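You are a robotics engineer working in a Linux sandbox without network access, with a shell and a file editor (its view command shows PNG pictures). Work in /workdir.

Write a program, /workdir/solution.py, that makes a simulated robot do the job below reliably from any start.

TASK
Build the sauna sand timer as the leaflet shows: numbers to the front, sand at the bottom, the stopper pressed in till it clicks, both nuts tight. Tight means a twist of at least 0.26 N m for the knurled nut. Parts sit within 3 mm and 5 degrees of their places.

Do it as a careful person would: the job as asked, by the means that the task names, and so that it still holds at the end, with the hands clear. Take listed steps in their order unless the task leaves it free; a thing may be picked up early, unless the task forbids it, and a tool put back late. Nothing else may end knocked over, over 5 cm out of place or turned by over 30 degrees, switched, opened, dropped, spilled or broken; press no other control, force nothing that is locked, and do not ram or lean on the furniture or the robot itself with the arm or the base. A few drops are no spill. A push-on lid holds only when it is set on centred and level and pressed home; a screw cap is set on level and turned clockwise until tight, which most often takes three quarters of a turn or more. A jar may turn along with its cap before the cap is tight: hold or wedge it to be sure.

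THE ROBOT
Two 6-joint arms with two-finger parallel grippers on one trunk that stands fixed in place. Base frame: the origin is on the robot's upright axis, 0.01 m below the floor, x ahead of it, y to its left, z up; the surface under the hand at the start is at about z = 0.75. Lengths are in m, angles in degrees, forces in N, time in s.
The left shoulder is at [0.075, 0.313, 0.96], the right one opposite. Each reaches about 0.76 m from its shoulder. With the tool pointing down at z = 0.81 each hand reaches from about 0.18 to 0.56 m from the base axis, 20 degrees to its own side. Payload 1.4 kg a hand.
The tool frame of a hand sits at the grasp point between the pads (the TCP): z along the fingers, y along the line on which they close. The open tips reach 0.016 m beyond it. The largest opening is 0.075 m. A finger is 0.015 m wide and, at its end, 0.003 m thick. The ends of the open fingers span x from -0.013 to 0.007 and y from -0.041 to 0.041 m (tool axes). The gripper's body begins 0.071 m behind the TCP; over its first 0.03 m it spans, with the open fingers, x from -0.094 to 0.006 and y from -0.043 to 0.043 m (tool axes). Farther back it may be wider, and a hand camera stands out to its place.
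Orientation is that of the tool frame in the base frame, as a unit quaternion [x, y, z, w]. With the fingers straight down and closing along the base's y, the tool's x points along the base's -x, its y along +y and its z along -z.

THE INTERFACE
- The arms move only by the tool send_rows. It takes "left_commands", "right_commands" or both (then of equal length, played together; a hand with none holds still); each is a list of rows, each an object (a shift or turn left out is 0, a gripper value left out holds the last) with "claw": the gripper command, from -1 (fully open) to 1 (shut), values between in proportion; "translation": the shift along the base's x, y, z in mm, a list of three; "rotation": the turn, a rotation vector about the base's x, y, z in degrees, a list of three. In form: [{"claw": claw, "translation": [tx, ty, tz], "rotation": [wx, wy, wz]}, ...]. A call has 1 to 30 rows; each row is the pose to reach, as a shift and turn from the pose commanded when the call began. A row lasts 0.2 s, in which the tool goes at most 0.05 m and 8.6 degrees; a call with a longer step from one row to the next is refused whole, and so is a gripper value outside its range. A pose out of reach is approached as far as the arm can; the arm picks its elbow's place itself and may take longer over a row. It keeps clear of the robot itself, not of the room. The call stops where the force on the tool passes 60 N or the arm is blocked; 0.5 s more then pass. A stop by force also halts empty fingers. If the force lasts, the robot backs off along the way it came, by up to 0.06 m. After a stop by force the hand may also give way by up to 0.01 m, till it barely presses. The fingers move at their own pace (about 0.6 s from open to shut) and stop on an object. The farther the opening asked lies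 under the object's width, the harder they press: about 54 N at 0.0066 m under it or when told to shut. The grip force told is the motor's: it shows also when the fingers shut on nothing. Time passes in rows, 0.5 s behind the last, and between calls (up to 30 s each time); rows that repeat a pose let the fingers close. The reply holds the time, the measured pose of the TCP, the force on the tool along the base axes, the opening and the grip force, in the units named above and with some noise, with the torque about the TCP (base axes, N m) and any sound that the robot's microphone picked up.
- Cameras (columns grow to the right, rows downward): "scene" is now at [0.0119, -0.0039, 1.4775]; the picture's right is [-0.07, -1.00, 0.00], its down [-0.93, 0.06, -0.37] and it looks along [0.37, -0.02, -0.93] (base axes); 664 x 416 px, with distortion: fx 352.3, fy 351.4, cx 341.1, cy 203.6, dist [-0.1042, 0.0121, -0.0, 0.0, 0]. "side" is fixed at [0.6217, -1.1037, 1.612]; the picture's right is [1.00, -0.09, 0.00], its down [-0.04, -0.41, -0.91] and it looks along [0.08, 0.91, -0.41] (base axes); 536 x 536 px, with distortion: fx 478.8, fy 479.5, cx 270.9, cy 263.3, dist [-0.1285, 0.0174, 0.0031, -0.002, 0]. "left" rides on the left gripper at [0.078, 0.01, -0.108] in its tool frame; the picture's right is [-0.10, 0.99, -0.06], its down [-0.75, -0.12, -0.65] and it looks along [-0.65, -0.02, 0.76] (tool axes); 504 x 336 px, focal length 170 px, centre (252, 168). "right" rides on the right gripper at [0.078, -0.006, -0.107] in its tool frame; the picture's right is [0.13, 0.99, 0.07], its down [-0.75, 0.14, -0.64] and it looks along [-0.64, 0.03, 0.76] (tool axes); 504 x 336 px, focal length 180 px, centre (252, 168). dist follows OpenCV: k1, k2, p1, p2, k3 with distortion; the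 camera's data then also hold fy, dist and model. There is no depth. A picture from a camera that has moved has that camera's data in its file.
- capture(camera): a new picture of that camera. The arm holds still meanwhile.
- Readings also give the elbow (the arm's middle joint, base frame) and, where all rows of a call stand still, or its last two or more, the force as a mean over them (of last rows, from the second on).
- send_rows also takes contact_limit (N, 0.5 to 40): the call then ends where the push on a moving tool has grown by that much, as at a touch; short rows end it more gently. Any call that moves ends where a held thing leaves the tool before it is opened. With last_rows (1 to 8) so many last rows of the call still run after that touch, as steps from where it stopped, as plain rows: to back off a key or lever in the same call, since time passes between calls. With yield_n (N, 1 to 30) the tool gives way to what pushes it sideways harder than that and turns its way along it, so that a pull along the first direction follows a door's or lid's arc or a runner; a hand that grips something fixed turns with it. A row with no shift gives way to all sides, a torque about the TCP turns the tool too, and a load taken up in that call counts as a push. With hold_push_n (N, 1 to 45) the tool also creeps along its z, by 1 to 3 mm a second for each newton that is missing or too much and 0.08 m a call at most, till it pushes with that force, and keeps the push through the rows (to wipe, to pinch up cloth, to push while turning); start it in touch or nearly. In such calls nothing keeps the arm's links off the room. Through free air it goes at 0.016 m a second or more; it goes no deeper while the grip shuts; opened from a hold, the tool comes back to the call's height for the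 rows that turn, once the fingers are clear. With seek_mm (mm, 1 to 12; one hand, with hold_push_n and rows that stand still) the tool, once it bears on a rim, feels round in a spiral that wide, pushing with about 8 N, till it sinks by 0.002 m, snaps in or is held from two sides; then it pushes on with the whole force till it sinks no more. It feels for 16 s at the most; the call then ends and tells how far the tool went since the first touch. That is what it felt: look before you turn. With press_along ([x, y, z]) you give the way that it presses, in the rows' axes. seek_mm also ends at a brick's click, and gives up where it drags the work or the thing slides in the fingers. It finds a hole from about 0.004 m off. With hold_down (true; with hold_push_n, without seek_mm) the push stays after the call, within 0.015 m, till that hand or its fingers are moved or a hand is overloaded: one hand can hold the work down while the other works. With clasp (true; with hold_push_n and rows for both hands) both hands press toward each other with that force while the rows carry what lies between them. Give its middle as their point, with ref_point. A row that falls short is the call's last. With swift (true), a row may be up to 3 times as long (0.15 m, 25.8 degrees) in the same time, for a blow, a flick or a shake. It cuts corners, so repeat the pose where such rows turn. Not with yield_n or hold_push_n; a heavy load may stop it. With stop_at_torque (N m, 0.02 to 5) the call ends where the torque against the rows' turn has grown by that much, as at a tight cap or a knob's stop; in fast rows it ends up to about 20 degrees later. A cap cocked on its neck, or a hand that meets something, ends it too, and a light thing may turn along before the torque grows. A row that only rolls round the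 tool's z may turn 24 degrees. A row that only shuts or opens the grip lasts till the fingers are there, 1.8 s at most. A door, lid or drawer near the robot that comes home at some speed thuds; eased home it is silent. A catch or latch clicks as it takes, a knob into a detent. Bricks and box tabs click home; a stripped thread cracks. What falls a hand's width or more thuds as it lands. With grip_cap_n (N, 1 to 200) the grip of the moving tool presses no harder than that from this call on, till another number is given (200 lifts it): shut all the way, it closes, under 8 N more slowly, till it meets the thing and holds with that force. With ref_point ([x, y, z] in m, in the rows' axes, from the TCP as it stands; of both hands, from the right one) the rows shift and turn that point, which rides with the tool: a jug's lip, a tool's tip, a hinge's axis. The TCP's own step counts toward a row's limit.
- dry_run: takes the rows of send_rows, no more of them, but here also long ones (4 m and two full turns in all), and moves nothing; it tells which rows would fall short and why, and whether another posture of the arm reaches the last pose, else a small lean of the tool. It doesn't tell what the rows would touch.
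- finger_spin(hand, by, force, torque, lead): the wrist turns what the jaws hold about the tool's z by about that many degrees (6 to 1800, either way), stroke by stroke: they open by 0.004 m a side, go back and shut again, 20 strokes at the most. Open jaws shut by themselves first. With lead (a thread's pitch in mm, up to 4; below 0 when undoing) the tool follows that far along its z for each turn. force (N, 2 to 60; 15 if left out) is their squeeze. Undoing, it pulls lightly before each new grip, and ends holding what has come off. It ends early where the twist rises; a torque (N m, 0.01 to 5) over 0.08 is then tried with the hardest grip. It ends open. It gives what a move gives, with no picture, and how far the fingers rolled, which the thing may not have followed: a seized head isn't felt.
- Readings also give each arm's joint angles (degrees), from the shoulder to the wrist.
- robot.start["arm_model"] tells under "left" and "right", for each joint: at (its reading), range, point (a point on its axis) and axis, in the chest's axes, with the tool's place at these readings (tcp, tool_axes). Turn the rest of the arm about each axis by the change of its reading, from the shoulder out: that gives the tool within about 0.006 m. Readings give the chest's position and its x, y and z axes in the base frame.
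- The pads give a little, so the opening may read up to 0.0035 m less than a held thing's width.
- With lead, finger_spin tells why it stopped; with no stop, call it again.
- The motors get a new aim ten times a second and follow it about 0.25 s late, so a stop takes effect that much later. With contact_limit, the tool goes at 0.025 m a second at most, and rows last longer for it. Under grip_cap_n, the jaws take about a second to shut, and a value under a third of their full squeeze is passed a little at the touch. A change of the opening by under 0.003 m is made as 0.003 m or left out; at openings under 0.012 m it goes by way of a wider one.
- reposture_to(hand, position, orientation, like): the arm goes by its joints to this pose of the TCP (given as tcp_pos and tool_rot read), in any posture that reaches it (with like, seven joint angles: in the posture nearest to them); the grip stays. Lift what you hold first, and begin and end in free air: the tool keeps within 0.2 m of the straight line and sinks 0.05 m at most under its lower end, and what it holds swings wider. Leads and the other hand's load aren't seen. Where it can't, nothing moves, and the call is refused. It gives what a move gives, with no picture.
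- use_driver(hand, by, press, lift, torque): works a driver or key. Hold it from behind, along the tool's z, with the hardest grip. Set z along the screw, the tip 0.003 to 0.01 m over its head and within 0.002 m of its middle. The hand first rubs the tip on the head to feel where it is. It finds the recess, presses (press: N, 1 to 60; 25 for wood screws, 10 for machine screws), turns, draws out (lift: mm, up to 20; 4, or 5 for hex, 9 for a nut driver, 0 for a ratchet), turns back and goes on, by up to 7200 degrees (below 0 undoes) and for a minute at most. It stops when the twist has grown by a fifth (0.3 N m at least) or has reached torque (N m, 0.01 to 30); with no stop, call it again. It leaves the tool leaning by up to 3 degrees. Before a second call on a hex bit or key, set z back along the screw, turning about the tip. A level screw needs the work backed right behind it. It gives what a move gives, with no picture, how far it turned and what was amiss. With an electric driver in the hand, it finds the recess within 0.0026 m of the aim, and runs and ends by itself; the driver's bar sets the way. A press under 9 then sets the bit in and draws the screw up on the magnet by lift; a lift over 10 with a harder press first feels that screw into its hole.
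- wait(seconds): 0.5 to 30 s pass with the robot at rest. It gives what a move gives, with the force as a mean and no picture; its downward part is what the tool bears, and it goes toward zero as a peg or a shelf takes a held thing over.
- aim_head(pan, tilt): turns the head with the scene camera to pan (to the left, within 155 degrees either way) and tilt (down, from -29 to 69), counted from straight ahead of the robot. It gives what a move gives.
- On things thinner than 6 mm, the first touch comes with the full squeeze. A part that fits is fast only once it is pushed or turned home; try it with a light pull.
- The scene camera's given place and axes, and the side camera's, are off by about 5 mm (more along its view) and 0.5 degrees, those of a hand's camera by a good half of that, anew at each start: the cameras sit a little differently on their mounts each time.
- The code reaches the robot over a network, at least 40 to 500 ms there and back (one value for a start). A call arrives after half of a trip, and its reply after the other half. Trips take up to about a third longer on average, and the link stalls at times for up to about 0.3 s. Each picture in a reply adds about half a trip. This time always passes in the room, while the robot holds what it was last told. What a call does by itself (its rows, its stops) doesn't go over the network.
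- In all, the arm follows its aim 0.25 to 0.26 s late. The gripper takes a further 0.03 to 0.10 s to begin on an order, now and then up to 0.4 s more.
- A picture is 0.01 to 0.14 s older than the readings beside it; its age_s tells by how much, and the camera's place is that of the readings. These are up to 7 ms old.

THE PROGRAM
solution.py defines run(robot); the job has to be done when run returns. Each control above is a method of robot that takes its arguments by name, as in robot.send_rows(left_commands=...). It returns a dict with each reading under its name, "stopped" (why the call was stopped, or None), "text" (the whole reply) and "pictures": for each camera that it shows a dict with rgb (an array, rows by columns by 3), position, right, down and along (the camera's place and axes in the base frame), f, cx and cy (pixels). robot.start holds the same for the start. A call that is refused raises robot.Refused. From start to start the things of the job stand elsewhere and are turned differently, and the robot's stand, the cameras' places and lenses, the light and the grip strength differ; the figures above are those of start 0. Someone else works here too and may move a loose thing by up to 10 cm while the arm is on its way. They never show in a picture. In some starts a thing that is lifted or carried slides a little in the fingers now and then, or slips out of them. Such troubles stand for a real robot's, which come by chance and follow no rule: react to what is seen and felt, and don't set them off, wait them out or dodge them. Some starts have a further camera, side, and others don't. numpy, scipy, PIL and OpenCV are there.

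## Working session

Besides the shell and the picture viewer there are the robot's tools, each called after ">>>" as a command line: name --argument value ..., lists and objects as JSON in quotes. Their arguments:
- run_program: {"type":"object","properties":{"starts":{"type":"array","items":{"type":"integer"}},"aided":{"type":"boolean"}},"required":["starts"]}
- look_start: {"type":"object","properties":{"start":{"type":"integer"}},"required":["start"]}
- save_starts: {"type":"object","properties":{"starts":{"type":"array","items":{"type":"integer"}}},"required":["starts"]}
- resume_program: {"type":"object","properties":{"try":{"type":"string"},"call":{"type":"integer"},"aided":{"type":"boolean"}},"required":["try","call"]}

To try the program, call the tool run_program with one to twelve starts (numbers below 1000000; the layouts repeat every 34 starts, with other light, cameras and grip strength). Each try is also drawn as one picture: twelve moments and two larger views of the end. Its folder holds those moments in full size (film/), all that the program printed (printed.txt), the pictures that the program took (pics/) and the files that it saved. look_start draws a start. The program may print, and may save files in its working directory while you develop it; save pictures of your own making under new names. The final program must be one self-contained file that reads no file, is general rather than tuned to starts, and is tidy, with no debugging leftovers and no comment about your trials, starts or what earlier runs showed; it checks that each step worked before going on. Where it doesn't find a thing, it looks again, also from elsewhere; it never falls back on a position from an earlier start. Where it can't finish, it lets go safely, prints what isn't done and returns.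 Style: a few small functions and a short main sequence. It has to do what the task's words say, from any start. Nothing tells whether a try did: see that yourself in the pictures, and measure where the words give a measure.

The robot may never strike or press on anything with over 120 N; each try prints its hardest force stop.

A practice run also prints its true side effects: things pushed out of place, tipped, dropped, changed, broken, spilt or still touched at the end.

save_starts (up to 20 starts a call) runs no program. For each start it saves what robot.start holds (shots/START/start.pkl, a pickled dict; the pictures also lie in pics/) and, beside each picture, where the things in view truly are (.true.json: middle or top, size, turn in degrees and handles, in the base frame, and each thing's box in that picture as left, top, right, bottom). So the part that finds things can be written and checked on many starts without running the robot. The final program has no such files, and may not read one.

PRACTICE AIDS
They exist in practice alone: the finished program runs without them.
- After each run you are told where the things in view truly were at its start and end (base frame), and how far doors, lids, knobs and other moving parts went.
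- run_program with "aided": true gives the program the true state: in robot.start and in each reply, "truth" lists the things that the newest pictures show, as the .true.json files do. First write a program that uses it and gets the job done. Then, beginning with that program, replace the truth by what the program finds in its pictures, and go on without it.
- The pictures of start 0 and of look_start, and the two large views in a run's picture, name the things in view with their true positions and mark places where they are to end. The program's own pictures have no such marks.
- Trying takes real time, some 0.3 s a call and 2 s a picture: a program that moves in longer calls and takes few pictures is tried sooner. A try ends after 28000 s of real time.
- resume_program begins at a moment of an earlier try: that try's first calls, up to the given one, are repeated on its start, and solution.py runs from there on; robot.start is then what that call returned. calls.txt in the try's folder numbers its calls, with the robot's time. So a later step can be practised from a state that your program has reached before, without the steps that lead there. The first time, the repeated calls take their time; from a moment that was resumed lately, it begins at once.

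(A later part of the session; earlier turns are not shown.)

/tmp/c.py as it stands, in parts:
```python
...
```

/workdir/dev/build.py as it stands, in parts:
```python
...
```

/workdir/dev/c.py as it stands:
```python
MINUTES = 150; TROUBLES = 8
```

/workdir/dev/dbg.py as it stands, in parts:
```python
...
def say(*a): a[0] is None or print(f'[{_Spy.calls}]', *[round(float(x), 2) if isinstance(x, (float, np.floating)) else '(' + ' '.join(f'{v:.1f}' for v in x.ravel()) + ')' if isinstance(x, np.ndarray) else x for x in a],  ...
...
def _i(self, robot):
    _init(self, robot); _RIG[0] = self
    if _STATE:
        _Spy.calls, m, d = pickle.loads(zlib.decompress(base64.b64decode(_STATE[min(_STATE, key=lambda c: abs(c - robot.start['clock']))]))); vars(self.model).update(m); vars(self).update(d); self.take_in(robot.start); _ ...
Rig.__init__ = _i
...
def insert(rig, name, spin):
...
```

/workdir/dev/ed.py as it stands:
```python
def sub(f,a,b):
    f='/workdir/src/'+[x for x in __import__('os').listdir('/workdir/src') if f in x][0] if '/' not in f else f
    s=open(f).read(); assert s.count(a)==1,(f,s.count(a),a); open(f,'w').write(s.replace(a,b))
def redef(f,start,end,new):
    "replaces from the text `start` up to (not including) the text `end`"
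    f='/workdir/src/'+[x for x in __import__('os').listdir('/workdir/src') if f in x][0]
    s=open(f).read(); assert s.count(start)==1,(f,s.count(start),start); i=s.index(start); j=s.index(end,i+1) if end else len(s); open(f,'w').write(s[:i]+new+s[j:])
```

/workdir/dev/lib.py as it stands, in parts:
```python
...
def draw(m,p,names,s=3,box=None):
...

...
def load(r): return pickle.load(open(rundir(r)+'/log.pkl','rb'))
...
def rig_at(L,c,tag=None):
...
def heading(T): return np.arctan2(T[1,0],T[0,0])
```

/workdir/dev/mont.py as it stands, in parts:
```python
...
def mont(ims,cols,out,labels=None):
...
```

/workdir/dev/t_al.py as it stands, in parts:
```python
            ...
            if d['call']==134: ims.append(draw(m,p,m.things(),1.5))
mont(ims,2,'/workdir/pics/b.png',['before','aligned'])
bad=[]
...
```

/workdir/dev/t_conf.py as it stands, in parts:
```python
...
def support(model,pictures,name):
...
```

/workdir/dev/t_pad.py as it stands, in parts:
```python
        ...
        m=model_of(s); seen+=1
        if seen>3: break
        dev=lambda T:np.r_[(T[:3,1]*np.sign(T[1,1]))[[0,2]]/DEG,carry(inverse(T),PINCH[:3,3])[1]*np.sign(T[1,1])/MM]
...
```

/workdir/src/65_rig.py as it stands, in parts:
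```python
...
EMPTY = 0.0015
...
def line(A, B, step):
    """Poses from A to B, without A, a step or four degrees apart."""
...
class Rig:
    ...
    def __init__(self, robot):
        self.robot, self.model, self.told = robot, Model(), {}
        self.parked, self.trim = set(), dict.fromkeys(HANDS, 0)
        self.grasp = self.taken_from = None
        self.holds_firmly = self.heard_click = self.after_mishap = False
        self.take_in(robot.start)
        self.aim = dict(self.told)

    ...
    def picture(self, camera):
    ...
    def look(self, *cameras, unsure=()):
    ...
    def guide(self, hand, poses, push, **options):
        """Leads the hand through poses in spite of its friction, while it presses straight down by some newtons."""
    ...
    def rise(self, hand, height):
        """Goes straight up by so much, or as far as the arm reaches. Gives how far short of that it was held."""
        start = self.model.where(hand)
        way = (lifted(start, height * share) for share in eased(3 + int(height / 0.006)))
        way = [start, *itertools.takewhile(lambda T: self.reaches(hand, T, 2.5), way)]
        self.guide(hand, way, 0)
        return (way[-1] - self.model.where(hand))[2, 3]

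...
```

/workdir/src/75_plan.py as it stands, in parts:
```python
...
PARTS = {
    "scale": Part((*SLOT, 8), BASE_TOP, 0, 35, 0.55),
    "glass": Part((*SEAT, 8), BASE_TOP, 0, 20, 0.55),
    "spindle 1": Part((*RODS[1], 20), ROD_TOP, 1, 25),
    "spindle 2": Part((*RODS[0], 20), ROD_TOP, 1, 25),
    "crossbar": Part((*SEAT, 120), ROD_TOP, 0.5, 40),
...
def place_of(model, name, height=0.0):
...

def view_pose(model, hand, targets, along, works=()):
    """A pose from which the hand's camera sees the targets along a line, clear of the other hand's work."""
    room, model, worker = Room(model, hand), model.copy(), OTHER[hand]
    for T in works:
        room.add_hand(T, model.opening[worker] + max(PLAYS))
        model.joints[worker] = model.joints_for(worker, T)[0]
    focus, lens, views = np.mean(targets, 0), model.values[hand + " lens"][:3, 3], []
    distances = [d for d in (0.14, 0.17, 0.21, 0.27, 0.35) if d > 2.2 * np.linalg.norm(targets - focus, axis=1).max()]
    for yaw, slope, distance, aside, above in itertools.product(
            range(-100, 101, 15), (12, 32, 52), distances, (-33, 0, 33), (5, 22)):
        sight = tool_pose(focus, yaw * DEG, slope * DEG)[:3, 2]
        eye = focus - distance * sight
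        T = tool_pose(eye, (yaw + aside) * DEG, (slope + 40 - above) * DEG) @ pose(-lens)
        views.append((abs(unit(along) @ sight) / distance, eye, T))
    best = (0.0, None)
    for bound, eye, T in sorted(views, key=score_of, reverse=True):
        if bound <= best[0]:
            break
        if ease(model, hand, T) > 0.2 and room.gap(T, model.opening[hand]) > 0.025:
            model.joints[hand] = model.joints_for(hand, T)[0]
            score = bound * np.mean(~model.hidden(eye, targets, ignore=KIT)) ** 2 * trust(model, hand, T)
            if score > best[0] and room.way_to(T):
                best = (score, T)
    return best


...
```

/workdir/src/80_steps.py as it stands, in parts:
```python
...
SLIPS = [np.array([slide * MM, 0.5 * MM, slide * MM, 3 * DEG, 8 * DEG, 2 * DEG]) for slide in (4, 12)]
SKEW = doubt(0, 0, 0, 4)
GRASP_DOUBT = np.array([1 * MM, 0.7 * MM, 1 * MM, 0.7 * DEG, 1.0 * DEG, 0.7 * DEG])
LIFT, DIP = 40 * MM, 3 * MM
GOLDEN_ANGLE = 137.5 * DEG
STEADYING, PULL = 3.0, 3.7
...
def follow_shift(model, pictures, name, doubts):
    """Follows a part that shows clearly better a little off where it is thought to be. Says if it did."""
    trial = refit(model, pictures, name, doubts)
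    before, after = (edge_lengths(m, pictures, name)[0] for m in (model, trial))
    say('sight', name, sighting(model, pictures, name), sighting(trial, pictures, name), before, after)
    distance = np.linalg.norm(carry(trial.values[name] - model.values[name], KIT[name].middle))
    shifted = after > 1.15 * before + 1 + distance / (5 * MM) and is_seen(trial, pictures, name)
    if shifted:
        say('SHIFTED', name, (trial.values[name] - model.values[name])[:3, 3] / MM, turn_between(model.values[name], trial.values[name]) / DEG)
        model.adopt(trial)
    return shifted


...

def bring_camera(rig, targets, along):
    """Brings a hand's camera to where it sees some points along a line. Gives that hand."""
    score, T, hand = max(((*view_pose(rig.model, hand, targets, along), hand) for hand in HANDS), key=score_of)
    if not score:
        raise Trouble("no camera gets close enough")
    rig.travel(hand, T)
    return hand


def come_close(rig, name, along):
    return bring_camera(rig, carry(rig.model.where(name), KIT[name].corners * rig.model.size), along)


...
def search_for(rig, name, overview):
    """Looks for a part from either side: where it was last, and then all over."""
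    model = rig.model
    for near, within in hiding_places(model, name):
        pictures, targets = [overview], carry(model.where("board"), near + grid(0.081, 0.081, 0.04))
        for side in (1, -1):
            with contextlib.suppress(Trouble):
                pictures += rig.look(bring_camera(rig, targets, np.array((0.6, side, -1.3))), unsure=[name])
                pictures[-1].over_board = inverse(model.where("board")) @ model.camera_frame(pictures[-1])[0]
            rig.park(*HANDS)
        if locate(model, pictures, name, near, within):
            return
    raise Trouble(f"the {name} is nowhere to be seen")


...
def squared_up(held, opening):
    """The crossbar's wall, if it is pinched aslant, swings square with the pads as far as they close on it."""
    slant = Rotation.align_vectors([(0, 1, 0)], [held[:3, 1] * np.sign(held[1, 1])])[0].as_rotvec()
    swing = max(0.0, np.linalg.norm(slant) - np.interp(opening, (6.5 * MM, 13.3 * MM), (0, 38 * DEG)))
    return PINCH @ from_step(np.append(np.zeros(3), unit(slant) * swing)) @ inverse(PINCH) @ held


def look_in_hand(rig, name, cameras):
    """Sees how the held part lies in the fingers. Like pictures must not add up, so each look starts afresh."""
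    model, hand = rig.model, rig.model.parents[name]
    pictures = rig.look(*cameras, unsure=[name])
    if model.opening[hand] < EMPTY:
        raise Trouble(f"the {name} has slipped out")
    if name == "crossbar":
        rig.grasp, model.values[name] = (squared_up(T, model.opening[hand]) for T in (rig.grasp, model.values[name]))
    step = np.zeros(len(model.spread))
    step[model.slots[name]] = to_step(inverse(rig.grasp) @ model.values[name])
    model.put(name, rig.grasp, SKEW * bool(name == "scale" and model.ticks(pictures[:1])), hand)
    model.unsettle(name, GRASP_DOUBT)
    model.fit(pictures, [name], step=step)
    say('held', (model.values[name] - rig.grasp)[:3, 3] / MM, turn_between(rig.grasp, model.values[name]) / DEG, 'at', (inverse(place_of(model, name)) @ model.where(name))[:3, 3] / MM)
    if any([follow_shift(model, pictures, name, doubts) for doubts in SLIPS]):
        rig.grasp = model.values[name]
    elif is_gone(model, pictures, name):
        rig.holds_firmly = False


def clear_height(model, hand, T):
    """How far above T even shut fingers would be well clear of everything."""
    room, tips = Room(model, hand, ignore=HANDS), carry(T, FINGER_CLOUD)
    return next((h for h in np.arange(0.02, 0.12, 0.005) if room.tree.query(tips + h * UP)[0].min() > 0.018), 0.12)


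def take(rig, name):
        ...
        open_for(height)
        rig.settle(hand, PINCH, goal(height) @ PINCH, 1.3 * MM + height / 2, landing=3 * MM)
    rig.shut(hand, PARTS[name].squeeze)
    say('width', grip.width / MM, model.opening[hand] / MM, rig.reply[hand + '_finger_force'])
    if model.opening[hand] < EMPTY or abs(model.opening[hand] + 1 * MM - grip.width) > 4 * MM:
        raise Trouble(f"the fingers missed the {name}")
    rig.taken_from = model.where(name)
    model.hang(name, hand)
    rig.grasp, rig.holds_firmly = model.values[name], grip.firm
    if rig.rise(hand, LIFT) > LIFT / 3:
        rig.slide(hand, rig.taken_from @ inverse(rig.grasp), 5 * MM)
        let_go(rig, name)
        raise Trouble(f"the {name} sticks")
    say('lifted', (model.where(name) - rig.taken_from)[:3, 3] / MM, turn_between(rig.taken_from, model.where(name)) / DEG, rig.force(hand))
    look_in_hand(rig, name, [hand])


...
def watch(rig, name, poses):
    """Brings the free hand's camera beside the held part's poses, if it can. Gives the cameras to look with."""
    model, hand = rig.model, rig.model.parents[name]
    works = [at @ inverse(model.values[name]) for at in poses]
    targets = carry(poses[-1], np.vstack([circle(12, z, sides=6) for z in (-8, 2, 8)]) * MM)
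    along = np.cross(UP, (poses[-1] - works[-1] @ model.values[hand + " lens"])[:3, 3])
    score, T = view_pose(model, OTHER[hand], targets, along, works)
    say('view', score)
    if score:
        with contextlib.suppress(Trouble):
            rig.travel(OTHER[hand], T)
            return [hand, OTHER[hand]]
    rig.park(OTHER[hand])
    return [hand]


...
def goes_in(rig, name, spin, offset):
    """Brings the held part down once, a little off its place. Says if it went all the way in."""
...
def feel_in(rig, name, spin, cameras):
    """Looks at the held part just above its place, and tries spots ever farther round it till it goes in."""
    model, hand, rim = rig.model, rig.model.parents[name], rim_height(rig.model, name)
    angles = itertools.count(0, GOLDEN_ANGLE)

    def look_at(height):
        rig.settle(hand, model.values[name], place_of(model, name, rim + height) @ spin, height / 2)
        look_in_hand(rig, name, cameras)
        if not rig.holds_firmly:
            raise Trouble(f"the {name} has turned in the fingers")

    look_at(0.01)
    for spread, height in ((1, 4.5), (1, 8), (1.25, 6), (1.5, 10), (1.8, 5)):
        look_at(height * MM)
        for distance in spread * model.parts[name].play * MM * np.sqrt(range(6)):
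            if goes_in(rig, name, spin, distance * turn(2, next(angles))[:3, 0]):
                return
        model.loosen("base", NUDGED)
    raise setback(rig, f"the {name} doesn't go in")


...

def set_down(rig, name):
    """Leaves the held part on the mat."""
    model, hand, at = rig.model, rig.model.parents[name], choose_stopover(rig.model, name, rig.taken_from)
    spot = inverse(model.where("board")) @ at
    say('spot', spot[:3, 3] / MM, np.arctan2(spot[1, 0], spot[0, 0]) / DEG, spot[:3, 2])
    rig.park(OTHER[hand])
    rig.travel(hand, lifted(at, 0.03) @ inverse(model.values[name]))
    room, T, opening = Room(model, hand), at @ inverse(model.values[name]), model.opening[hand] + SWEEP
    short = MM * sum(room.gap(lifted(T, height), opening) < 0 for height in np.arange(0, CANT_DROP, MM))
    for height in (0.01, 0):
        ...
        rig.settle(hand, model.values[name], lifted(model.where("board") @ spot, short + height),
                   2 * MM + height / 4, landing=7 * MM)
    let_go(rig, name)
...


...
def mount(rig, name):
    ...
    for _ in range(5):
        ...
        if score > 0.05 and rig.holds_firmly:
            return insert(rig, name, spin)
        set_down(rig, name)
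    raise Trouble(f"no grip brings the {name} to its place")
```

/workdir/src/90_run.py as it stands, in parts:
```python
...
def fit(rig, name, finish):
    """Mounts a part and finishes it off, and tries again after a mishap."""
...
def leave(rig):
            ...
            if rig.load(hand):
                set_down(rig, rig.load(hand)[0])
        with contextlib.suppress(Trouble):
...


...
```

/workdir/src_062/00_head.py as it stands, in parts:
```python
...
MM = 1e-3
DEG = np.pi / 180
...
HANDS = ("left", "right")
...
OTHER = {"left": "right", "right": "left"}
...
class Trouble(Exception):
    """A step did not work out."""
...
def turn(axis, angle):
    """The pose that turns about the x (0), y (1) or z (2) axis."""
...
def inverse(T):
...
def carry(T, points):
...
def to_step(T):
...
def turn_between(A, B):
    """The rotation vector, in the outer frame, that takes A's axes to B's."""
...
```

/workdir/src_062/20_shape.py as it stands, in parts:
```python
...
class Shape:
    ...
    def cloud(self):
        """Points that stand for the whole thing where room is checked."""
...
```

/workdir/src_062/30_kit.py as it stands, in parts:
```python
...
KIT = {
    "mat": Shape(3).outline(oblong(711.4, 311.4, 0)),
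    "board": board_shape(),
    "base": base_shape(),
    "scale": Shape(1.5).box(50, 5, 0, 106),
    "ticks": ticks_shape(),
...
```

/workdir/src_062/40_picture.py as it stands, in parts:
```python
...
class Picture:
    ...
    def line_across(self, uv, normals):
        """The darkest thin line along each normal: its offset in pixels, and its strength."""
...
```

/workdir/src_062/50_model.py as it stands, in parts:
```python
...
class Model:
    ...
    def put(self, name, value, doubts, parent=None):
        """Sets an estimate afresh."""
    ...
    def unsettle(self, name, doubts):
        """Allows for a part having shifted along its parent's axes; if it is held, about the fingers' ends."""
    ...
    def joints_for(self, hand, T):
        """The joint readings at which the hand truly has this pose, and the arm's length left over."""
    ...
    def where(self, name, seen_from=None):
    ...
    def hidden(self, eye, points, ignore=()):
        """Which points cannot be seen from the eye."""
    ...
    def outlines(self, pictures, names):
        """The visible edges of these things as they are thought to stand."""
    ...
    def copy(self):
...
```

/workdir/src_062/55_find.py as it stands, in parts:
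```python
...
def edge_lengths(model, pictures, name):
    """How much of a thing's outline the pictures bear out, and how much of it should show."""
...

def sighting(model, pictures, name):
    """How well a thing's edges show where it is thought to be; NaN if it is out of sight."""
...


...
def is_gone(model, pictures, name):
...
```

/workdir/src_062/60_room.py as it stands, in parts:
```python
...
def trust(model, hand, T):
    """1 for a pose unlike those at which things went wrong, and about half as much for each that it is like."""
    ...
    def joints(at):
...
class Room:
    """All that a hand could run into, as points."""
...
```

```bash
cd /workdir/dev; export OMP_NUM_THREADS=1 OPENBLAS_NUM_THREADS=1; cat > /tmp/e64.py <<'E'
from ed import *
sub('rig','        self.guide(hand, way, 0)\n','        self.guide(hand, way, -0.5)\n')
sub('steps','    if rig.rise(hand, LIFT) > LIFT / 3:\n','    if rig.rise(hand, LIFT) > 0.25 * LIFT and rig.rise(hand, LIFT) > 0.7 * LIFT:\n')
sub('plan','''def view_pose(model, hand, targets, along, works=()):
    """A pose from which the hand's camera sees the targets along a line, clear of the other hand's work."""
    room, model, worker = Room(model, hand), model.copy(), OTHER[hand]
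''','''def view_pose(model, hand, name, targets, along, works=()):
    """A pose from which the hand's camera sees points at a part along a line, clear of the other hand's work."""
    room, model, worker = Room(model, hand), model.copy(), OTHER[hand]
    fixtures = [other for other in KIT if other not in PARTS or model.parents[other] != "board"]
''')
sub('plan','''            score = bound * np.mean(~model.hidden(eye, targets, ignore=KIT)) ** 2 * trust(model, hand, T)
''','''            in_sight = np.mean(~model.hidden(eye, targets, ignore=[name, *fixtures]))
            score = bound * in_sight ** 2 * trust(model, hand, T)
''')
sub('steps','''def bring_camera(rig, targets, along):
    """Brings a hand's camera to where it sees some points along a line. Gives that hand."""
    score, T, hand = max(((*view_pose(rig.model, hand, targets, along), hand) for hand in HANDS), key=score_of)
''','''def bring_camera(rig, name, targets, along):
    """Brings a hand's camera to where it sees some points at a part along a line. Gives that hand."""
    score, T, hand = max(((*view_pose(rig.model, hand, name, targets, along), hand) for hand in HANDS), key=score_of)
''')
sub('steps','''    return bring_camera(rig, carry(rig.model.where(name), KIT[name].corners * rig.model.size), along)
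''','''    points = KIT[name].cloud[::len(KIT[name].cloud) // 100]
    return bring_camera(rig, name, carry(rig.model.where(name), points * rig.model.size), along)
''')
sub('steps','''                pictures += rig.look(bring_camera(rig, targets, np.array((0.6, side, -1.3))), unsure=[name])
''','''                pictures += rig.look(bring_camera(rig, name, targets, np.array((0.6, side, -1.3))), unsure=[name])
''')
sub('steps','view_pose(model, OTHER[hand], targets, along, works)','view_pose(model, OTHER[hand], name, targets, along, works)')
E
PYTHONPATH=. python /tmp/e64.py; cat > q.py <<'E'
from lib import *
print({n:len(s.cloud) for n,s in KIT.items() if s.solids})
for s in '204 212 214 215 221 222 224 225'.split():
    L=load('063_start'+s); rig=rig_at(L,[e[1] for e in L if e[0]=='snap' and e[2].startswith('read_scale')][0],'read_scale'); m=rig.model
    def travel(h,T): m.joints[h]=m.joints_for(h,T)[0]
    rig.travel=travel; t=time.time()
    h=come_close(rig,'scale',m.where('scale')[:3,1]); eye=m.where(h+' lens')[:3,3]
    print(s,h,(carry(inverse(m.where('scale')),eye)/MM).round(),'hidden',m.hidden(eye,carry(m.where('scale'),KIT['scale'].filling*m.size),['scale','board']).mean().round(2),m.hidden(eye,carry(m.where('scale'),KIT['ticks'].points*m.size),['scale']).mean().round(2),round(time.time()-t,1))
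E
python q.py; cat ../src/40_picture.py
```

```text
{'board': 1039, 'base': 4326, 'scale': 572, 'glass': 1284, 'spindle 1': 1140, 'spindle 2': 1140, 'crossbar': 1480, 'stopper': 580, 'washer 1': 164, 'washer 2': 164, 'nut 1': 548, 'nut 2': 548}
204 left [ -41. -201.   98.] hidden 0.0 0.0 1.0
212 left [ -48. -137.  139.] hidden 0.0 0.0 0.9
214 left [ -40. -140.  141.] hidden 0.0 0.0 0.8
215 left [ -43. -139.  140.] hidden 0.0 0.0 0.6
221 left [ -32. -203.   91.] hidden 0.0 0.0 1.0
222 left [ -23. -173.  169.] hidden 0.0 0.0 1.1
224 left [ -57. -157.   87.] hidden 0.0 0.0 0.8
225 left [ -38. -202.   94.] hidden 0.0 0.0 0.5
# ---------------------------------------------------------------- pictures

def sample(image, uv):
    """The image's values at any array of pixel positions."""
    flat = uv.reshape(-1, 2).astype(np.float32)
    grid = np.resize(flat, (len(flat) // 1024 + 1, 1024, 2))
    values = cv2.remap(image, grid, None, cv2.INTER_LINEAR, borderMode=cv2.BORDER_REPLICATE)
    return values.reshape(-1, *image.shape[2:])[:len(flat)].reshape(uv.shape[:-1] + image.shape[2:])


class Picture:
    """One picture with its lens, and its edges."""

    def __init__(self, camera, shot):
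        self.camera = camera
        self.rgb = shot["rgb"].astype(np.float32)
        self.size = np.array(self.rgb.shape[1::-1])
        axes = Rotation.from_matrix(np.column_stack([shot["right"], shot["down"], shot["along"]]))
        self.told_pose = pose(shot["position"], axes.as_matrix())
        self.over_board = None
        self.focal = np.array([shot["f"], shot.get("fy", shot["f"])])
        self.centre = np.array([shot["cx"], shot["cy"]]) - 0.5
        self.distortion = shot.get("dist")
        self.smooth = cv2.GaussianBlur(self.rgb, (0, 0), 0.6)
        self.grains = {0: self.edge_directions()}
        red, green, blue = np.log(self.smooth + 8).transpose(2, 0, 1)
        self.tint = np.dstack([red - green, blue - green, green])

    def edge_directions(self):
        """Per pixel, the doubled angle of the edge as a vector that is 1 long at a clear edge."""
        light = cv2.GaussianBlur(self.rgb.mean(2), (0, 0), 2)[..., None] + 40
        gx, gy = (cv2.Scharr(self.smooth, -1, *d) / 32 / light for d in ((1, 0), (0, 1)))
        xx, yy, xy = (gx * gx).sum(2), (gy * gy).sum(2), (gx * gy).sum(2)
        grain = np.dstack([xx - yy, 2 * xy]) / (xx + yy + 0.05 ** 2)[..., None]
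        grain[[0, -1]] = grain[:, [0, -1]] = 0
        return grain

    def project(self, points):
        """Pixels of points that are given in the camera's frame."""
        flat = points[..., :2] / np.maximum(points[..., 2:], 1e-3)
        if self.distortion is not None:
            k1, k2, p1, p2, k3 = self.distortion
            x, y = flat[..., :1], flat[..., 1:]
            r = x * x + y * y
            flat = (flat * (1 + k1 * r + k2 * r ** 2 + k3 * r ** 3 + 2 * p1 * y + 2 * p2 * x)
                    + r * [p2, p1])
        return flat * self.focal + self.centre

    def shows(self, uv, margin=3):
        return ((uv > margin) & (uv < self.size - 1 - margin)).all(-1)

    def match(self, uv, normals, blur=0):
        """How well the picture's edges at these pixels run across the normals, from -1 to 1."""
        if blur not in self.grains:
            self.grains[blur] = cv2.GaussianBlur(self.grains[0], (0, 0), blur)
        found = sample(self.grains[blur], uv)
        x, y = normals[..., 0], normals[..., 1]
        return found[..., 0] * (x * x - y * y) + found[..., 1] * 2 * x * y

    def mat_edge(self, uv, normals, blur):
        """How much cooler the colour is on the mat's side of these pixels than on the table's."""
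        warmth = cv2.GaussianBlur(self.tint[..., 0].clip(-0.15, 0.25), (0, 0), blur)
        return 3 * (sample(warmth, uv - normals * blur) - sample(warmth, uv + normals * blur))

    def edges_across(self, uv, normals, reach, count=4):
        """The clearest edges along each normal: their offsets in pixels, and their strengths."""
        steps = np.arange(-reach - 1, reach + 1.1, 0.5)
        lines = uv[:, None] + steps[:, None] * normals[:, None]
        along = (normals[:, ::-1] * [1, -1])[:, None]
        colours = sum(sample(self.smooth, lines + shift * along) for shift in (-0.8, 0, 0.8)) / 3
        slope = np.linalg.norm(colours[:, 2:] - colours[:, :-2], axis=2)
        before, peak, after = slope[:, :-2], slope[:, 1:-1], slope[:, 2:]
        offsets = steps[2:-2] + 0.25 * (after - before) / np.maximum(2 * peak - before - after, 1e-6)
        contrast = peak / (colours[:, 2:-2].mean(2) + 40)
        strengths = (np.clip(self.match(lines[:, 2:-2], normals[:, None]), 0, 1) ** 2
                     * contrast / (contrast + 0.1) * ((peak > before) & (peak >= after)))
        best = np.argsort(-strengths, axis=1)[:, :count]
        return (np.clip(np.take_along_axis(offsets, best, 1), -2 * reach, 2 * reach),
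                np.take_along_axis(strengths, best, 1))

    def line_across(self, uv, normals):
        """The darkest thin line along each normal: its offset in pixels, and its strength."""
        steps = np.arange(-6, 6.1, 0.1)
        lines = uv[:, None] + steps[:, None] * normals[:, None]
        shade = cv2.blur(sample(self.tint[..., 2], lines), (9, 1))
        darkness = np.minimum(shade[:, :-30], shade[:, 30:]) - shade[:, 15:-15]
        return steps[15 + darkness.argmax(1), None], (darkness.max(1, keepdims=True) / 0.15).clip(0, 1)
```

```bash
cd /workdir/dev; export OMP_NUM_THREADS=1 OPENBLAS_NUM_THREADS=1; cat > /tmp/e65.py <<'E'
from ed import *
sub('steps','''    """The crossbar's wall, if it is pinched aslant, swings square with the pads as far as they close on it."""
''','''    """A thin wall, if it is pinched aslant, swings square with the pads as far as they close on it."""
''')
sub('steps','np.interp(opening, (6.5 * MM, 13.3 * MM), (0, 38 * DEG))','np.interp(opening, (THIN, 13.3 * MM), (0, 38 * DEG))')
sub('steps','''    if name == "crossbar":
        rig.grasp, model.values''','''    by_faces = name == "scale" and model.opening[hand] < THIN
    freedom = IN_PLANE if by_faces else 1
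    if name == "crossbar" or by_faces:
        rig.grasp, model.values''')
sub('steps','model.unsettle(name, GRASP_DOUBT)','model.unsettle(name, GRASP_DOUBT * freedom)')
sub('steps','follow_shift(model, pictures, name, doubts) for doubts in SLIPS','follow_shift(model, pictures, name, doubts * freedom ** 2) for doubts in SLIPS')
sub('steps','LIFT, DIP = 40 * MM, 3 * MM\n','IN_PLANE = np.array([1, 1, 1, 0.3, 1, 0.3])\nLIFT, DIP, THIN = 40 * MM, 3 * MM, 6.5 * MM\n')
E
PYTHONPATH=. python /tmp/e65.py; cat >> lib.py <<'E'
class Tape:
    "a robot that gives the recorded replies from a call on"
    Refused=KeyError
    def __init__(s,L,c): s.c=iter([e for e in L if e[0]=='call' and e[1]>=c])
    def __getattr__(s,n): return lambda **k: next(s.c)[4]
def looks(L):
    "the call number of each look's wait, its cameras and the truth"
    C=[e for e in L if e[0]=='call']
    for i,e in enumerate(C):
        if e[2]=='wait':
            cs=list(itertools.takewhile(lambda x:x[2]=='capture',C[i+1:]))
            if cs: yield e[1],[x[3]['camera'] for x in cs],{t['name']:t for x in cs for t in x[4].get('truth') or []}
def rig_for_look(L,c):
    rig=rig_at(L,c,'pic'); rig.robot=Tape(L,c); return rig
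E
cat > t_fh.py <<'E'
from lib import *
import lib
np.set_printoptions(precision=1,suppress=True,linewidth=200)
lib.say=lambda *a: a[0] in os.environ.get('SAY','SHIFTED') and print('    ',*[round(x,2) if isinstance(x,float) else x for x in a])
for f in sys.argv[2:]: exec(f,vars(lib))
for r in sys.argv[1].split():
    L=load(r); n=0
    for c,cams,tr in looks(L):
        rig=rig_for_look(L,c); m=rig.model; h=m.parents.get('scale')
        if h not in HANDS or m.opening[h]>0.01: continue
        n+=1
        if n>7: break
        lib.look_in_hand(rig,'scale',cams); T=m.where('scale'); t=tr['minute scale']
        print(r,c,len(cams),'yaw err %.1f'%((heading(T)/DEG-t['yaw']+90)%180-90),'tilt %.1f'%(np.arccos(T[2,2])/DEG),t['tilt'],(carry(T,KIT['scale'].middle*m.size)-t['centre'])/MM)
E
SAY="SHIFTED sight" python t_fh.py "063_start204"; python t_fh.py "063_start212 063_start224"
```

```text
     sight scale 0.5 0.56 37.97 28.59
     sight scale 0.5 0.55 37.97 34.3
063_start204 37 1 yaw err -0.7 tilt 6.2 1 [ -0.7 -14.7   1.3]
     sight scale 0.42 0.61 54.16 73.63
     SHIFTED scale [-15.1   0.6   5.1] [-0.5 -8.2  0.3]
     sight scale 0.61 0.55 73.63 47.54
063_start204 45 2 yaw err 0.3 tilt 5.3 6 [-3.4 -3.4  1.6]
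     sight scale 0.52 0.64 68.85 78.5
     sight scale 0.52 0.54 68.85 48.62
063_start204 49 2 yaw err 0.4 tilt 1.9 8 [-4.5  6.  -3. ]
     sight scale 0.51 0.64 68.16 77.76
     sight scale 0.51 0.56 68.16 66.4
063_start204 69 2 yaw err -0.6 tilt 2.1 10 [-4.3  7.8 -4. ]
     sight scale 0.42 0.49 54.3 57.4
     sight scale 0.42 0.52 54.3 37.56
063_start204 142 2 yaw err -0.8 tilt 2.4 11 [-3.8  3.  -4. ]
     sight scale 0.62 0.61 72.5 70.53
     sight scale 0.62 0.44 72.5 31.44
063_start204 153 2 yaw err -1.0 tilt 0.7 1 [-4.  -4.1  2.2]
     sight scale 0.53 0.38 62.15 31.83
     sight scale 0.53 0.32 62.15 22.22
063_start204 163 2 yaw err -1.0 tilt 0.4 1 [-3.3 -4.3  3. ]
063_start212 37 1 yaw err -0.4 tilt 0.3 0 [-4.3 -4.8  4.5]
063_start212 44 2 yaw err -0.8 tilt 0.3 1 [-3.3  0.1  4.6]
063_start212 48 2 yaw err -0.4 tilt 0.4 0 [-2.9 -1.5  3.5]
063_start212 59 2 yaw err -0.3 tilt 1.2 1 [-3.4  0.3  2.4]
063_start212 76 2 yaw err -0.8 tilt 0.4 1 [-2.9 -1.9  2.5]
063_start212 92 2 yaw err -0.4 tilt 0.6 1 [-2.6 -0.5  4.7]
063_start212 103 2 yaw err -0.2 tilt 0.9 0 [-2.8  0.4  3.9]
063_start224 72 1 yaw err 0.2 tilt 1.4 1 [-0.7 -3.2  1.8]
063_start224 79 2 yaw err -0.8 tilt 0.3 1 [ 0.4 -0.4  2.1]
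063_start224 83 2 yaw err 0.0 tilt 0.1 1 [ 0.5 -0.   2.2]
```

```bash
cd /workdir/dev; export OMP_NUM_THREADS=1 OPENBLAS_NUM_THREADS=1; sed -i 's/if seen>3: break/if seen>int(os.environ.get("N",3)): break/' t_pad.py; N=14 python t_pad.py 063_start204 | tail -7; awk -F'[][]' '$2>=140 && $2<=225' ../runs/063_start204/log.txt | grep -E "held|SHIFT|tap|STUCK" | head -32 | cut -c1-110
```

```text
063_start204 183 l grasp [-2.6 +1.8 +0.6] held [-2.9 +1.8 +0.9] yaw err: fit -4.0 pads -0.6 board -0.7
063_start204 187 l grasp [-2.6 +1.8 +0.6] held [-4.3 +2.4 +1.2] yaw err: fit -5.6 pads -0.7 board -0.8
063_start204 199 l grasp [-2.6 +1.8 +0.6] held [-4.  +2.6 +1.2] yaw err: fit -6.1 pads -1.3 board -0.8
063_start204 210 l grasp [-2.6 +1.8 +0.6] held [-2.2 +1.5 +0.8] yaw err: fit -3.9 pads -1.2 board -0.8
063_start204 223 l grasp [-2.6 +1.8 +0.6] held [-2.4 +1.3 +0.9] yaw err: fit -3.9 pads -1.2 board -0.8
063_start204 233 l grasp [-2.6 +1.8 +0.6] held [-2.3 +1.3 +1. ] yaw err: fit -3.8 pads -1.2 board -0.8
063_start204 251 l grasp [-2.6 +1.8 +0.6] held [-2.6 +1.5 +0.6] yaw err: fit -3.5 pads -0.5 board -0.7
[144] held (4.1 -1.9 0.3) (1.4 3.7 2.7) at (6.4 -0.6 19.5)
[144] SHIFTED scale (-16.5 -2.0 3.8) (1.2 -9.9 -0.6)
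[145] tap (-0.0 -0.0 0.0) (0.4 -0.3 4.2) (0.1 -0.1 0.0) (0.5 0.8 4.0)
[146] tap (0.7 -0.1 0.0) (1.6 0.2 4.1) (0.0 -0.3 0.1) (1.4 0.3 4.5)
[147] tap (-0.6 0.8 0.0) (0.6 1.1 4.2) (0.0 -0.3 0.1) (0.8 0.3 6.4)
[148] tap (-0.2 -1.2 0.0) (0.2 -1.1 4.1) (0.1 -0.1 0.2) (0.7 1.1 6.1)
[149] tap (1.1 0.9 0.0) (1.8 1.6 4.2) (-0.2 -0.4 -0.2) (0.4 -0.6 1.2)
[151] tap (-1.5 0.1 0.0) (-2.3 -0.3 3.3) (0.2 -0.1 0.0) (1.3 -0.2 4.7)
[155] held (0.2 0.1 0.3) (-0.1 0.5 -0.0) at (-0.5 0.1 21.7)
[156] tap (0.0 -0.0 0.0) (0.4 -0.3 3.1) (0.2 0.0 0.1) (0.4 0.3 3.4)
[157] tap (-0.0 0.8 0.0) (0.4 0.5 3.1) (0.1 -0.2 -0.0) (-0.4 0.6 2.2)
[158] tap (-0.7 -0.9 0.0) (-0.2 0.3 3.1) (0.1 -0.1 0.1) (1.3 0.7 5.4)
[159] tap (1.4 0.2 0.0) (2.7 0.0 3.5) (-0.0 -0.2 -0.0) (0.2 0.1 2.7)
[160] tap (-1.4 0.9 0.0) (-1.9 1.9 2.9) (0.1 0.2 0.2) (0.4 0.3 6.6)
[161] tap (0.4 -1.8 0.0) (0.5 -1.7 3.6) (-0.0 -0.1 0.2) (-0.1 0.4 2.5)
[165] held (-0.1 -0.0 0.4) (-0.1 0.3 0.1) at (-0.4 -1.5 14.8)
[166] tap (0.0 0.0 0.0) (0.8 -0.1 3.3) (0.0 -0.0 -0.0) (0.1 0.5 1.6)
[168] tap (-0.9 -0.3 0.0) (-0.7 0.7 3.7) (0.1 -0.1 -0.0) (0.5 0.6 2.7)
[169] tap (1.3 -0.6 0.0) (2.2 -0.7 3.4) (-0.3 -0.2 -0.1) (0.2 0.3 2.7)
[170] tap (-0.7 1.6 0.0) (-0.3 2.4 3.5) (0.2 0.1 0.2) (0.7 0.6 3.5)
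[171] tap (-0.7 -1.9 0.0) (0.1 -0.3 3.6) (0.0 0.0 0.1) (0.0 0.7 2.5)
[172] tap (2.0 1.0 0.0) (2.6 1.1 3.5) (-0.1 -0.0 0.2) (0.5 0.6 3.7)
[184] held (0.1 -0.2 1.0) (0.0 0.4 0.3) at (-0.7 -0.6 18.8)
[188] held (0.7 -0.7 0.8) (0.6 0.9 1.8) at (-0.8 0.0 18.1)
[189] tap (0.0 0.0 0.0) (0.8 -0.0 2.4) (0.0 -0.1 0.1) (0.0 0.4 1.9)
[191] tap (-0.4 0.4 0.0) (-0.1 0.1 2.5) (-0.0 -0.0 -0.1) (-0.5 0.5 3.4)
[192] tap (0.1 -0.8 0.0) (1.3 -1.2 2.6) (-0.2 -0.3 -0.2) (0.0 -0.6 1.4)
[194] tap (0.6 0.8 0.0) (1.5 1.0 2.6) (0.0 -0.1 0.2) (0.5 -0.6 5.0)
[195] tap (-1.1 -0.2 0.0) (-0.6 -1.1 2.7) (-0.3 -0.2 -0.1) (-0.4 0.6 5.6)
[196] tap (1.0 -0.7 0.0) (1.0 -1.5 2.7) (-0.3 -0.1 -0.2) (0.1 0.4 3.8)
[200] held (0.9 -1.0 0.6) (0.7 1.1 1.5) at (-0.2 -1.6 19.0)
[201] tap (-0.0 0.0 0.0) (1.5 -0.5 2.7) (-0.3 -0.3 -0.1) (0.6 0.7 5.5)
```

```bash
cd /workdir/dev; export OMP_NUM_THREADS=1 OPENBLAS_NUM_THREADS=1; cat > /tmp/e66.py <<'E'
from ed import *
sub('steps','''    before, after = (edge_lengths(m, pictures, name)[0] for m in (model, trial))
''','''    before, after = (support(m, pictures, name) for m in (model, trial))
''')
sub('find','''def sighting(model''','''def support(model, pictures, name):
    """How much speaks for a thing's pose: its outline, and the ticks if it is the scale."""
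    ticks = model.ticks(pictures, least=17) if name == "scale" else ()
    return edge_lengths(model, pictures, name)[0] + 8 * len(ticks)


def sighting(model''')
sub('steps','''    for spread, height in ((1, 4.5), (1, 8), (1.25, 6), (1.5, 10), (1.8, 5)):
        look_at(height * MM)
        for distance in spread * model.parts[name].play * MM * np.sqrt(range(6)):
            if goes_in(rig, name, spin, distance''','''    for spread, height, twist in ((1, 4.5, 0), (1, 8, 0), (1.2, 6, 2), (1.3, 10, -2), (1.8, 5, 0)):
        look_at(height * MM)
        twisted = spin @ turn(2, twist * DEG * (name == "scale"))
        for distance in spread * model.parts[name].play * MM * np.sqrt(range(6)):
            if goes_in(rig, name, twisted, distance''')
sub('rig','''        self.holds_firmly = self.heard_click = self.after_mishap = False
''','''        self.took_firmly = self.holds_firmly = self.heard_click = self.after_mishap = False
''')
sub('steps','''    rig.grasp, rig.holds_firmly = model.values[name], grip.firm
''','''    rig.grasp, rig.took_firmly, rig.holds_firmly = model.values[name], grip.firm, grip.firm
''')
sub('steps','''            return insert(rig, name, spin)
        set_down(rig, name)
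''','''            return insert(rig, name, spin)
        # If it can't be set down either, this grip gets another try.
        rig.holds_firmly = rig.took_firmly
        set_down(rig, name)
''')
sub('steps','''def set_down(rig, name):
    """Leaves the held part on the mat."""''','''def set_down(rig, name, landing=7 * MM):
    """Leaves the held part on the mat, or on what it meets up to `landing` above it."""''')
sub('steps','2 * MM + height / 4, landing=7 * MM)','2 * MM + height / 4, landing)')
sub('run','set_down(rig, rig.load(hand)[0])','set_down(rig, rig.load(hand)[0], landing=0.03)')
E
PYTHONPATH=. python /tmp/e66.py; python t_fh.py "063_start204" | head -8; sed -i 's/vars(self).update(d); self.take_in/vars(self).update(d); self.take_in/' dbg.py; cat t_plan.py
```

```text
063_start204 37 1 yaw err -0.7 tilt 6.2 1 [ -0.7 -14.7   1.3]
     SHIFTED scale [-15.1   0.6   5.1] [-0.5 -8.2  0.3]
063_start204 45 2 yaw err 0.3 tilt 5.3 6 [-3.4 -3.4  1.6]
063_start204 49 2 yaw err 0.4 tilt 1.9 8 [-4.5  6.  -3. ]
063_start204 69 2 yaw err -0.6 tilt 2.1 10 [-4.3  7.8 -4. ]
063_start204 142 2 yaw err -0.8 tilt 2.4 11 [-3.8  3.  -4. ]
063_start204 153 2 yaw err -1.0 tilt 0.7 1 [-4.  -4.1  2.2]
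063_start204 163 2 yaw err -1.0 tilt 0.4 1 [-3.3 -4.3  3. ]
from lib import *
import lib
def truth_model(i):
    TT,k=layout(i); m=Model(); m.values['size'][0]=k
    for h in HANDS: m.read(h,PARKED[h],.075); m.put(h+' lens',pose((.078,0,-.108),np.array([[0,1,0],[-.76,0,-.65],[-.65,0,.76]]).T),doubt(1,1,1,1),h)
    m.put('board',TT['board'],doubt(1,1,1,1))
    for a in('spindle','washer','nut'):
        if (inverse(TT['board'])@TT[a+' 1'])[0,3]**2>(inverse(TT['board'])@TT[a+' 2'])[0,3]**2: TT[a+' 1'],TT[a+' 2']=TT[a+' 2'],TT[a+' 1']
    TT['crossbar'][2,3]=TT['board'][2,3]+.008*k
    for n in list(KIT)[2:]: m.put(n,inverse(TT['board'])@TT[n],doubt(1,1,1,1),'board')
    return m
def pit(T): return round(np.degrees(np.arcsin(-T[2,2])))
if __name__=='__main__':
  lib.say=lambda *a:0
  for i in map(int,sys.argv[1:]):
    m=truth_model(i); t0=time.time(); out=[]
    for n in list(PARTS)[:int(os.environ.get("N",99))]:
        s=n[:2]+':'
        try:
            if n=='scale' and direct_grip(m,n).score<GOOD_ENOUGH:
                m.parts[PROP]=ON_PEG; g=direct_grip(m,PROP); s+=f'(peg {is_pegged(m):d} {g.hand[0]}{g.score*100:.0f}/{pit(g.pose)})'
                if g.score>.1: m.put(PROP,pose(np.array(ON_PEG.place)*MM*m.size),doubt(1,1,1,1),'board')
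                m.parts[PROP]=PARTS[PROP]
            for leg in range(4):
                g=choose_grip(m,n); s+=f'{g.hand[0]}{g.score*100:.0f}/{pit(g.pose)}'+('w' if n=='crossbar' and g.width<.03 else 'f' if g.width<.006 else '')
                m.put(n,inverse(g.pose),np.zeros(6),g.hand); m.opening[g.hand]=g.width
                if g.firm and best_spin(m,n,way_in(m,n))[0]>.05: break
                at=inverse(m.where('board'))@choose_stopover(m,n,np.eye(4)); m.put(n,at,np.zeros(6),'board'); s+=f'>{at[0,3]*1000:.0f},{heading(at)/DEG:.0f}>'
        except Trouble as e: s+='FAIL'
        m.put(n,pose(np.array(PARTS[n].place)*MM*m.size),doubt(1,1,1,1),'base')
        if n=='stopper': h,T=steepest_pose(m,carry(m.where(n),UP*.023*m.size)); s+=f'[{h[0]}{pit(T)}]'
        if 'nut' in n: h,S=longest_stroke(m,n); s+=f'[{h[0]}{pit(S[0])},{len(S)*8}]'
        out.append(s)
    print(f'{i:2d}',' '.join(out),f'{time.time()-t0:.0f}s',flush=True)
```

```bash
cd /workdir/dev; export OMP_NUM_THREADS=1 OPENBLAS_NUM_THREADS=1; cat > q.py <<'E'
from lib import *
import lib
np.set_printoptions(precision=2,suppress=True,linewidth=200)
lib.say=lambda *a:0
L=load('063_start204'); ims=[]; lab=[]
_r=lib.refit
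def rf(m,ps,n,d):
    t=_r(m,ps,n,d)
    for x in ([m,t] if d[0]<0.005 else [t]):
        o=x.outlines(ps[1:],['ticks']); 
        print([round(edge_lengths(x,[p],n)[0]) for p in ps],[(len(a.uv),np.percentile(a.picture.line_across(a.uv,a.normals)[1],[10,30,50])) for a in o])
        ims.append(draw(x,ps[1],['scale','ticks'],4,(carry(m.where(n),KIT[n].middle),(300,380)))); lab.append('')
    return t
lib.refit=rf
for c in (49,69,142):
    rig=rig_for_look(L,c); lib.look_in_hand(rig,'scale',['left','right'])
mont(ims,5,'/workdir/pics/b.png',lab)
E
python q.py
```

```text
[58, 11] [(12, array([0., 0., 0.]))]
[49, 29] [(13, array([0.22, 0.24, 0.36]))]
[33, 15] [(14, array([0.  , 0.01, 0.04]))]
[57, 11] [(13, array([0.  , 0.  , 0.01]))]
[47, 31] [(13, array([0.14, 0.31, 0.39]))]
[42, 24] [(13, array([0.12, 0.2 , 0.31]))]
[48, 6] [(13, array([0.  , 0.03, 0.09]))]
[36, 22] [(14, array([0.  , 0.  , 0.11]))]
[27, 11] [(12, array([0.  , 0.  , 0.02]))]
```

View /workdir/pics/b.png

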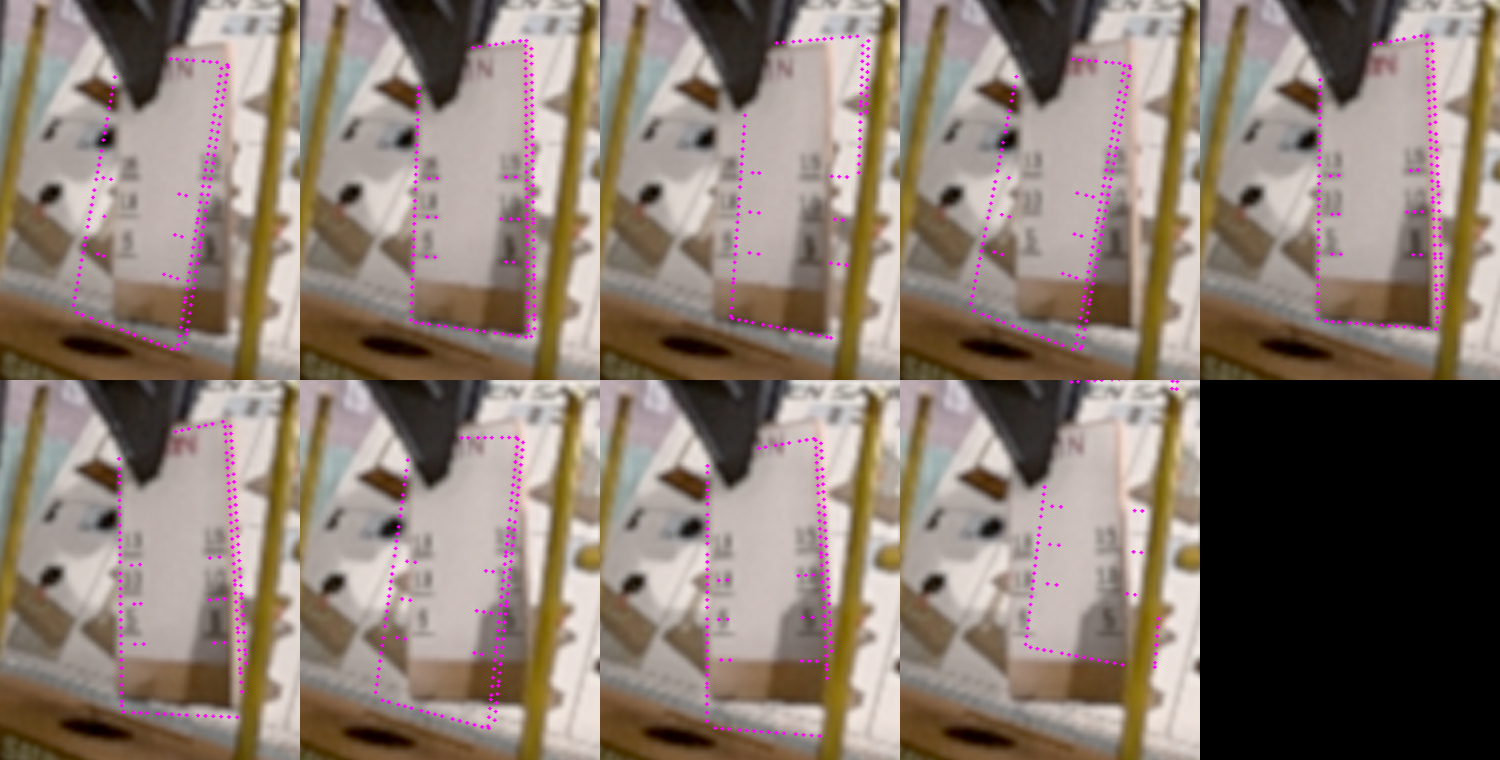

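```bash
cd /workdir/dev; export OMP_NUM_THREADS=1 OPENBLAS_NUM_THREADS=1; cat > /tmp/e67.py <<'E'
from ed import *
sub('steps','(support(m, pictures, name) for m','(edge_lengths(m, pictures, name)[0] for m')
redef('find','def support','def sighting','')
redef('steps','def look_in_hand','def clear_height','''def look_in_hand(rig, name, cameras):
    """Sees how the held part lies in the fingers. Like pictures must not add up, so each look starts afresh.

    A scale that is pinched by its faces can shift only between the pads, and that hand's camera sees it edge on.
    """
    model, hand = rig.model, rig.model.parents[name]
    pictures = rig.look(*cameras, unsure=[name])
    if model.opening[hand] < EMPTY:
        raise Trouble(f"the {name} has slipped out")
    by_faces = name == "scale" and model.opening[hand] < THIN
    freedom, telling = (IN_PLANE, pictures[1:]) if by_faces else (1, pictures)
    if by_faces or name == "crossbar":
        rig.grasp, model.values[name] = (squared_up(T, model.opening[hand]) for T in (rig.grasp, model.values[name]))
    step = np.zeros(len(model.spread))
    step[model.slots[name]] = to_step(inverse(rig.grasp) @ model.values[name])
    model.put(name, rig.grasp, SKEW * bool(name == "scale" and not by_faces and model.ticks(pictures[:1])), hand)
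    model.unsettle(name, GRASP_DOUBT * freedom)
    model.fit(pictures, [name], step=step)
    say('held', (model.values[name] - rig.grasp)[:3, 3] / MM, turn_between(rig.grasp, model.values[name]) / DEG, 'at', (inverse(place_of(model, name)) @ model.where(name))[:3, 3] / MM)
    if any([follow_shift(model, telling, name, doubts * freedom ** 2) for doubts in SLIPS]):
        rig.grasp = model.values[name]
    elif is_gone(model, pictures, name):
        rig.holds_firmly = False


''')
E
PYTHONPATH=. python /tmp/e67.py; python t_fh.py "063_start204 063_start212 063_start224"
```

```text
063_start204 37 1 yaw err -0.7 tilt 6.2 1 [ -0.7 -14.7   1.3]
     SHIFTED scale [-23.6   0.    8.6] [-0.  -3.8 -0.1]
063_start204 45 2 yaw err 0.5 tilt 1.0 6 [ -2.2 -16.4   3.3]
     SHIFTED scale [-17.9  -0.    6. ] [ 0.  -9.6  0. ]
063_start204 49 2 yaw err 0.2 tilt 8.1 8 [-4.1 -3.4  1.8]
     SHIFTED scale [-20.5  -0.   12.2] [  0.  -13.1  -0. ]
063_start204 69 2 yaw err -0.5 tilt 11.0 10 [-3.4 -4.  -2.8]
     SHIFTED scale [-16.   -0.1   3.9] [ 0.  -9.6  0. ]
063_start204 142 2 yaw err -0.7 tilt 12.0 11 [-3.2 -3.3  1.6]
063_start204 153 2 yaw err -1.0 tilt 0.7 1 [-4.  -4.1  2.2]
063_start204 163 2 yaw err -1.0 tilt 0.4 1 [-3.3 -4.3  3. ]
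063_start212 37 1 yaw err -0.4 tilt 0.3 0 [-4.3 -4.8  4.5]
063_start212 44 2 yaw err -0.8 tilt 0.3 1 [-3.3  0.1  4.6]
063_start212 48 2 yaw err -0.4 tilt 0.4 0 [-2.9 -1.5  3.5]
063_start212 59 2 yaw err -0.3 tilt 1.2 1 [-3.4  0.3  2.4]
063_start212 76 2 yaw err -0.8 tilt 0.4 1 [-2.9 -1.9  2.5]
063_start212 92 2 yaw err -0.4 tilt 0.6 1 [-2.6 -0.5  4.7]
063_start212 103 2 yaw err -0.2 tilt 0.9 0 [-2.8  0.4  3.9]
063_start224 72 1 yaw err 0.2 tilt 1.4 1 [-0.7 -3.2  1.8]
063_start224 79 2 yaw err -0.8 tilt 0.3 1 [ 0.4 -0.4  2.1]
063_start224 83 2 yaw err 0.0 tilt 0.1 1 [ 0.5 -0.   2.2]
```

```bash
cd /workdir/dev; echo "MINUTES = 110; TROUBLES = 12" > c.py; python build.py c.py; rm wash.pkl
```

```text
(no output)
```

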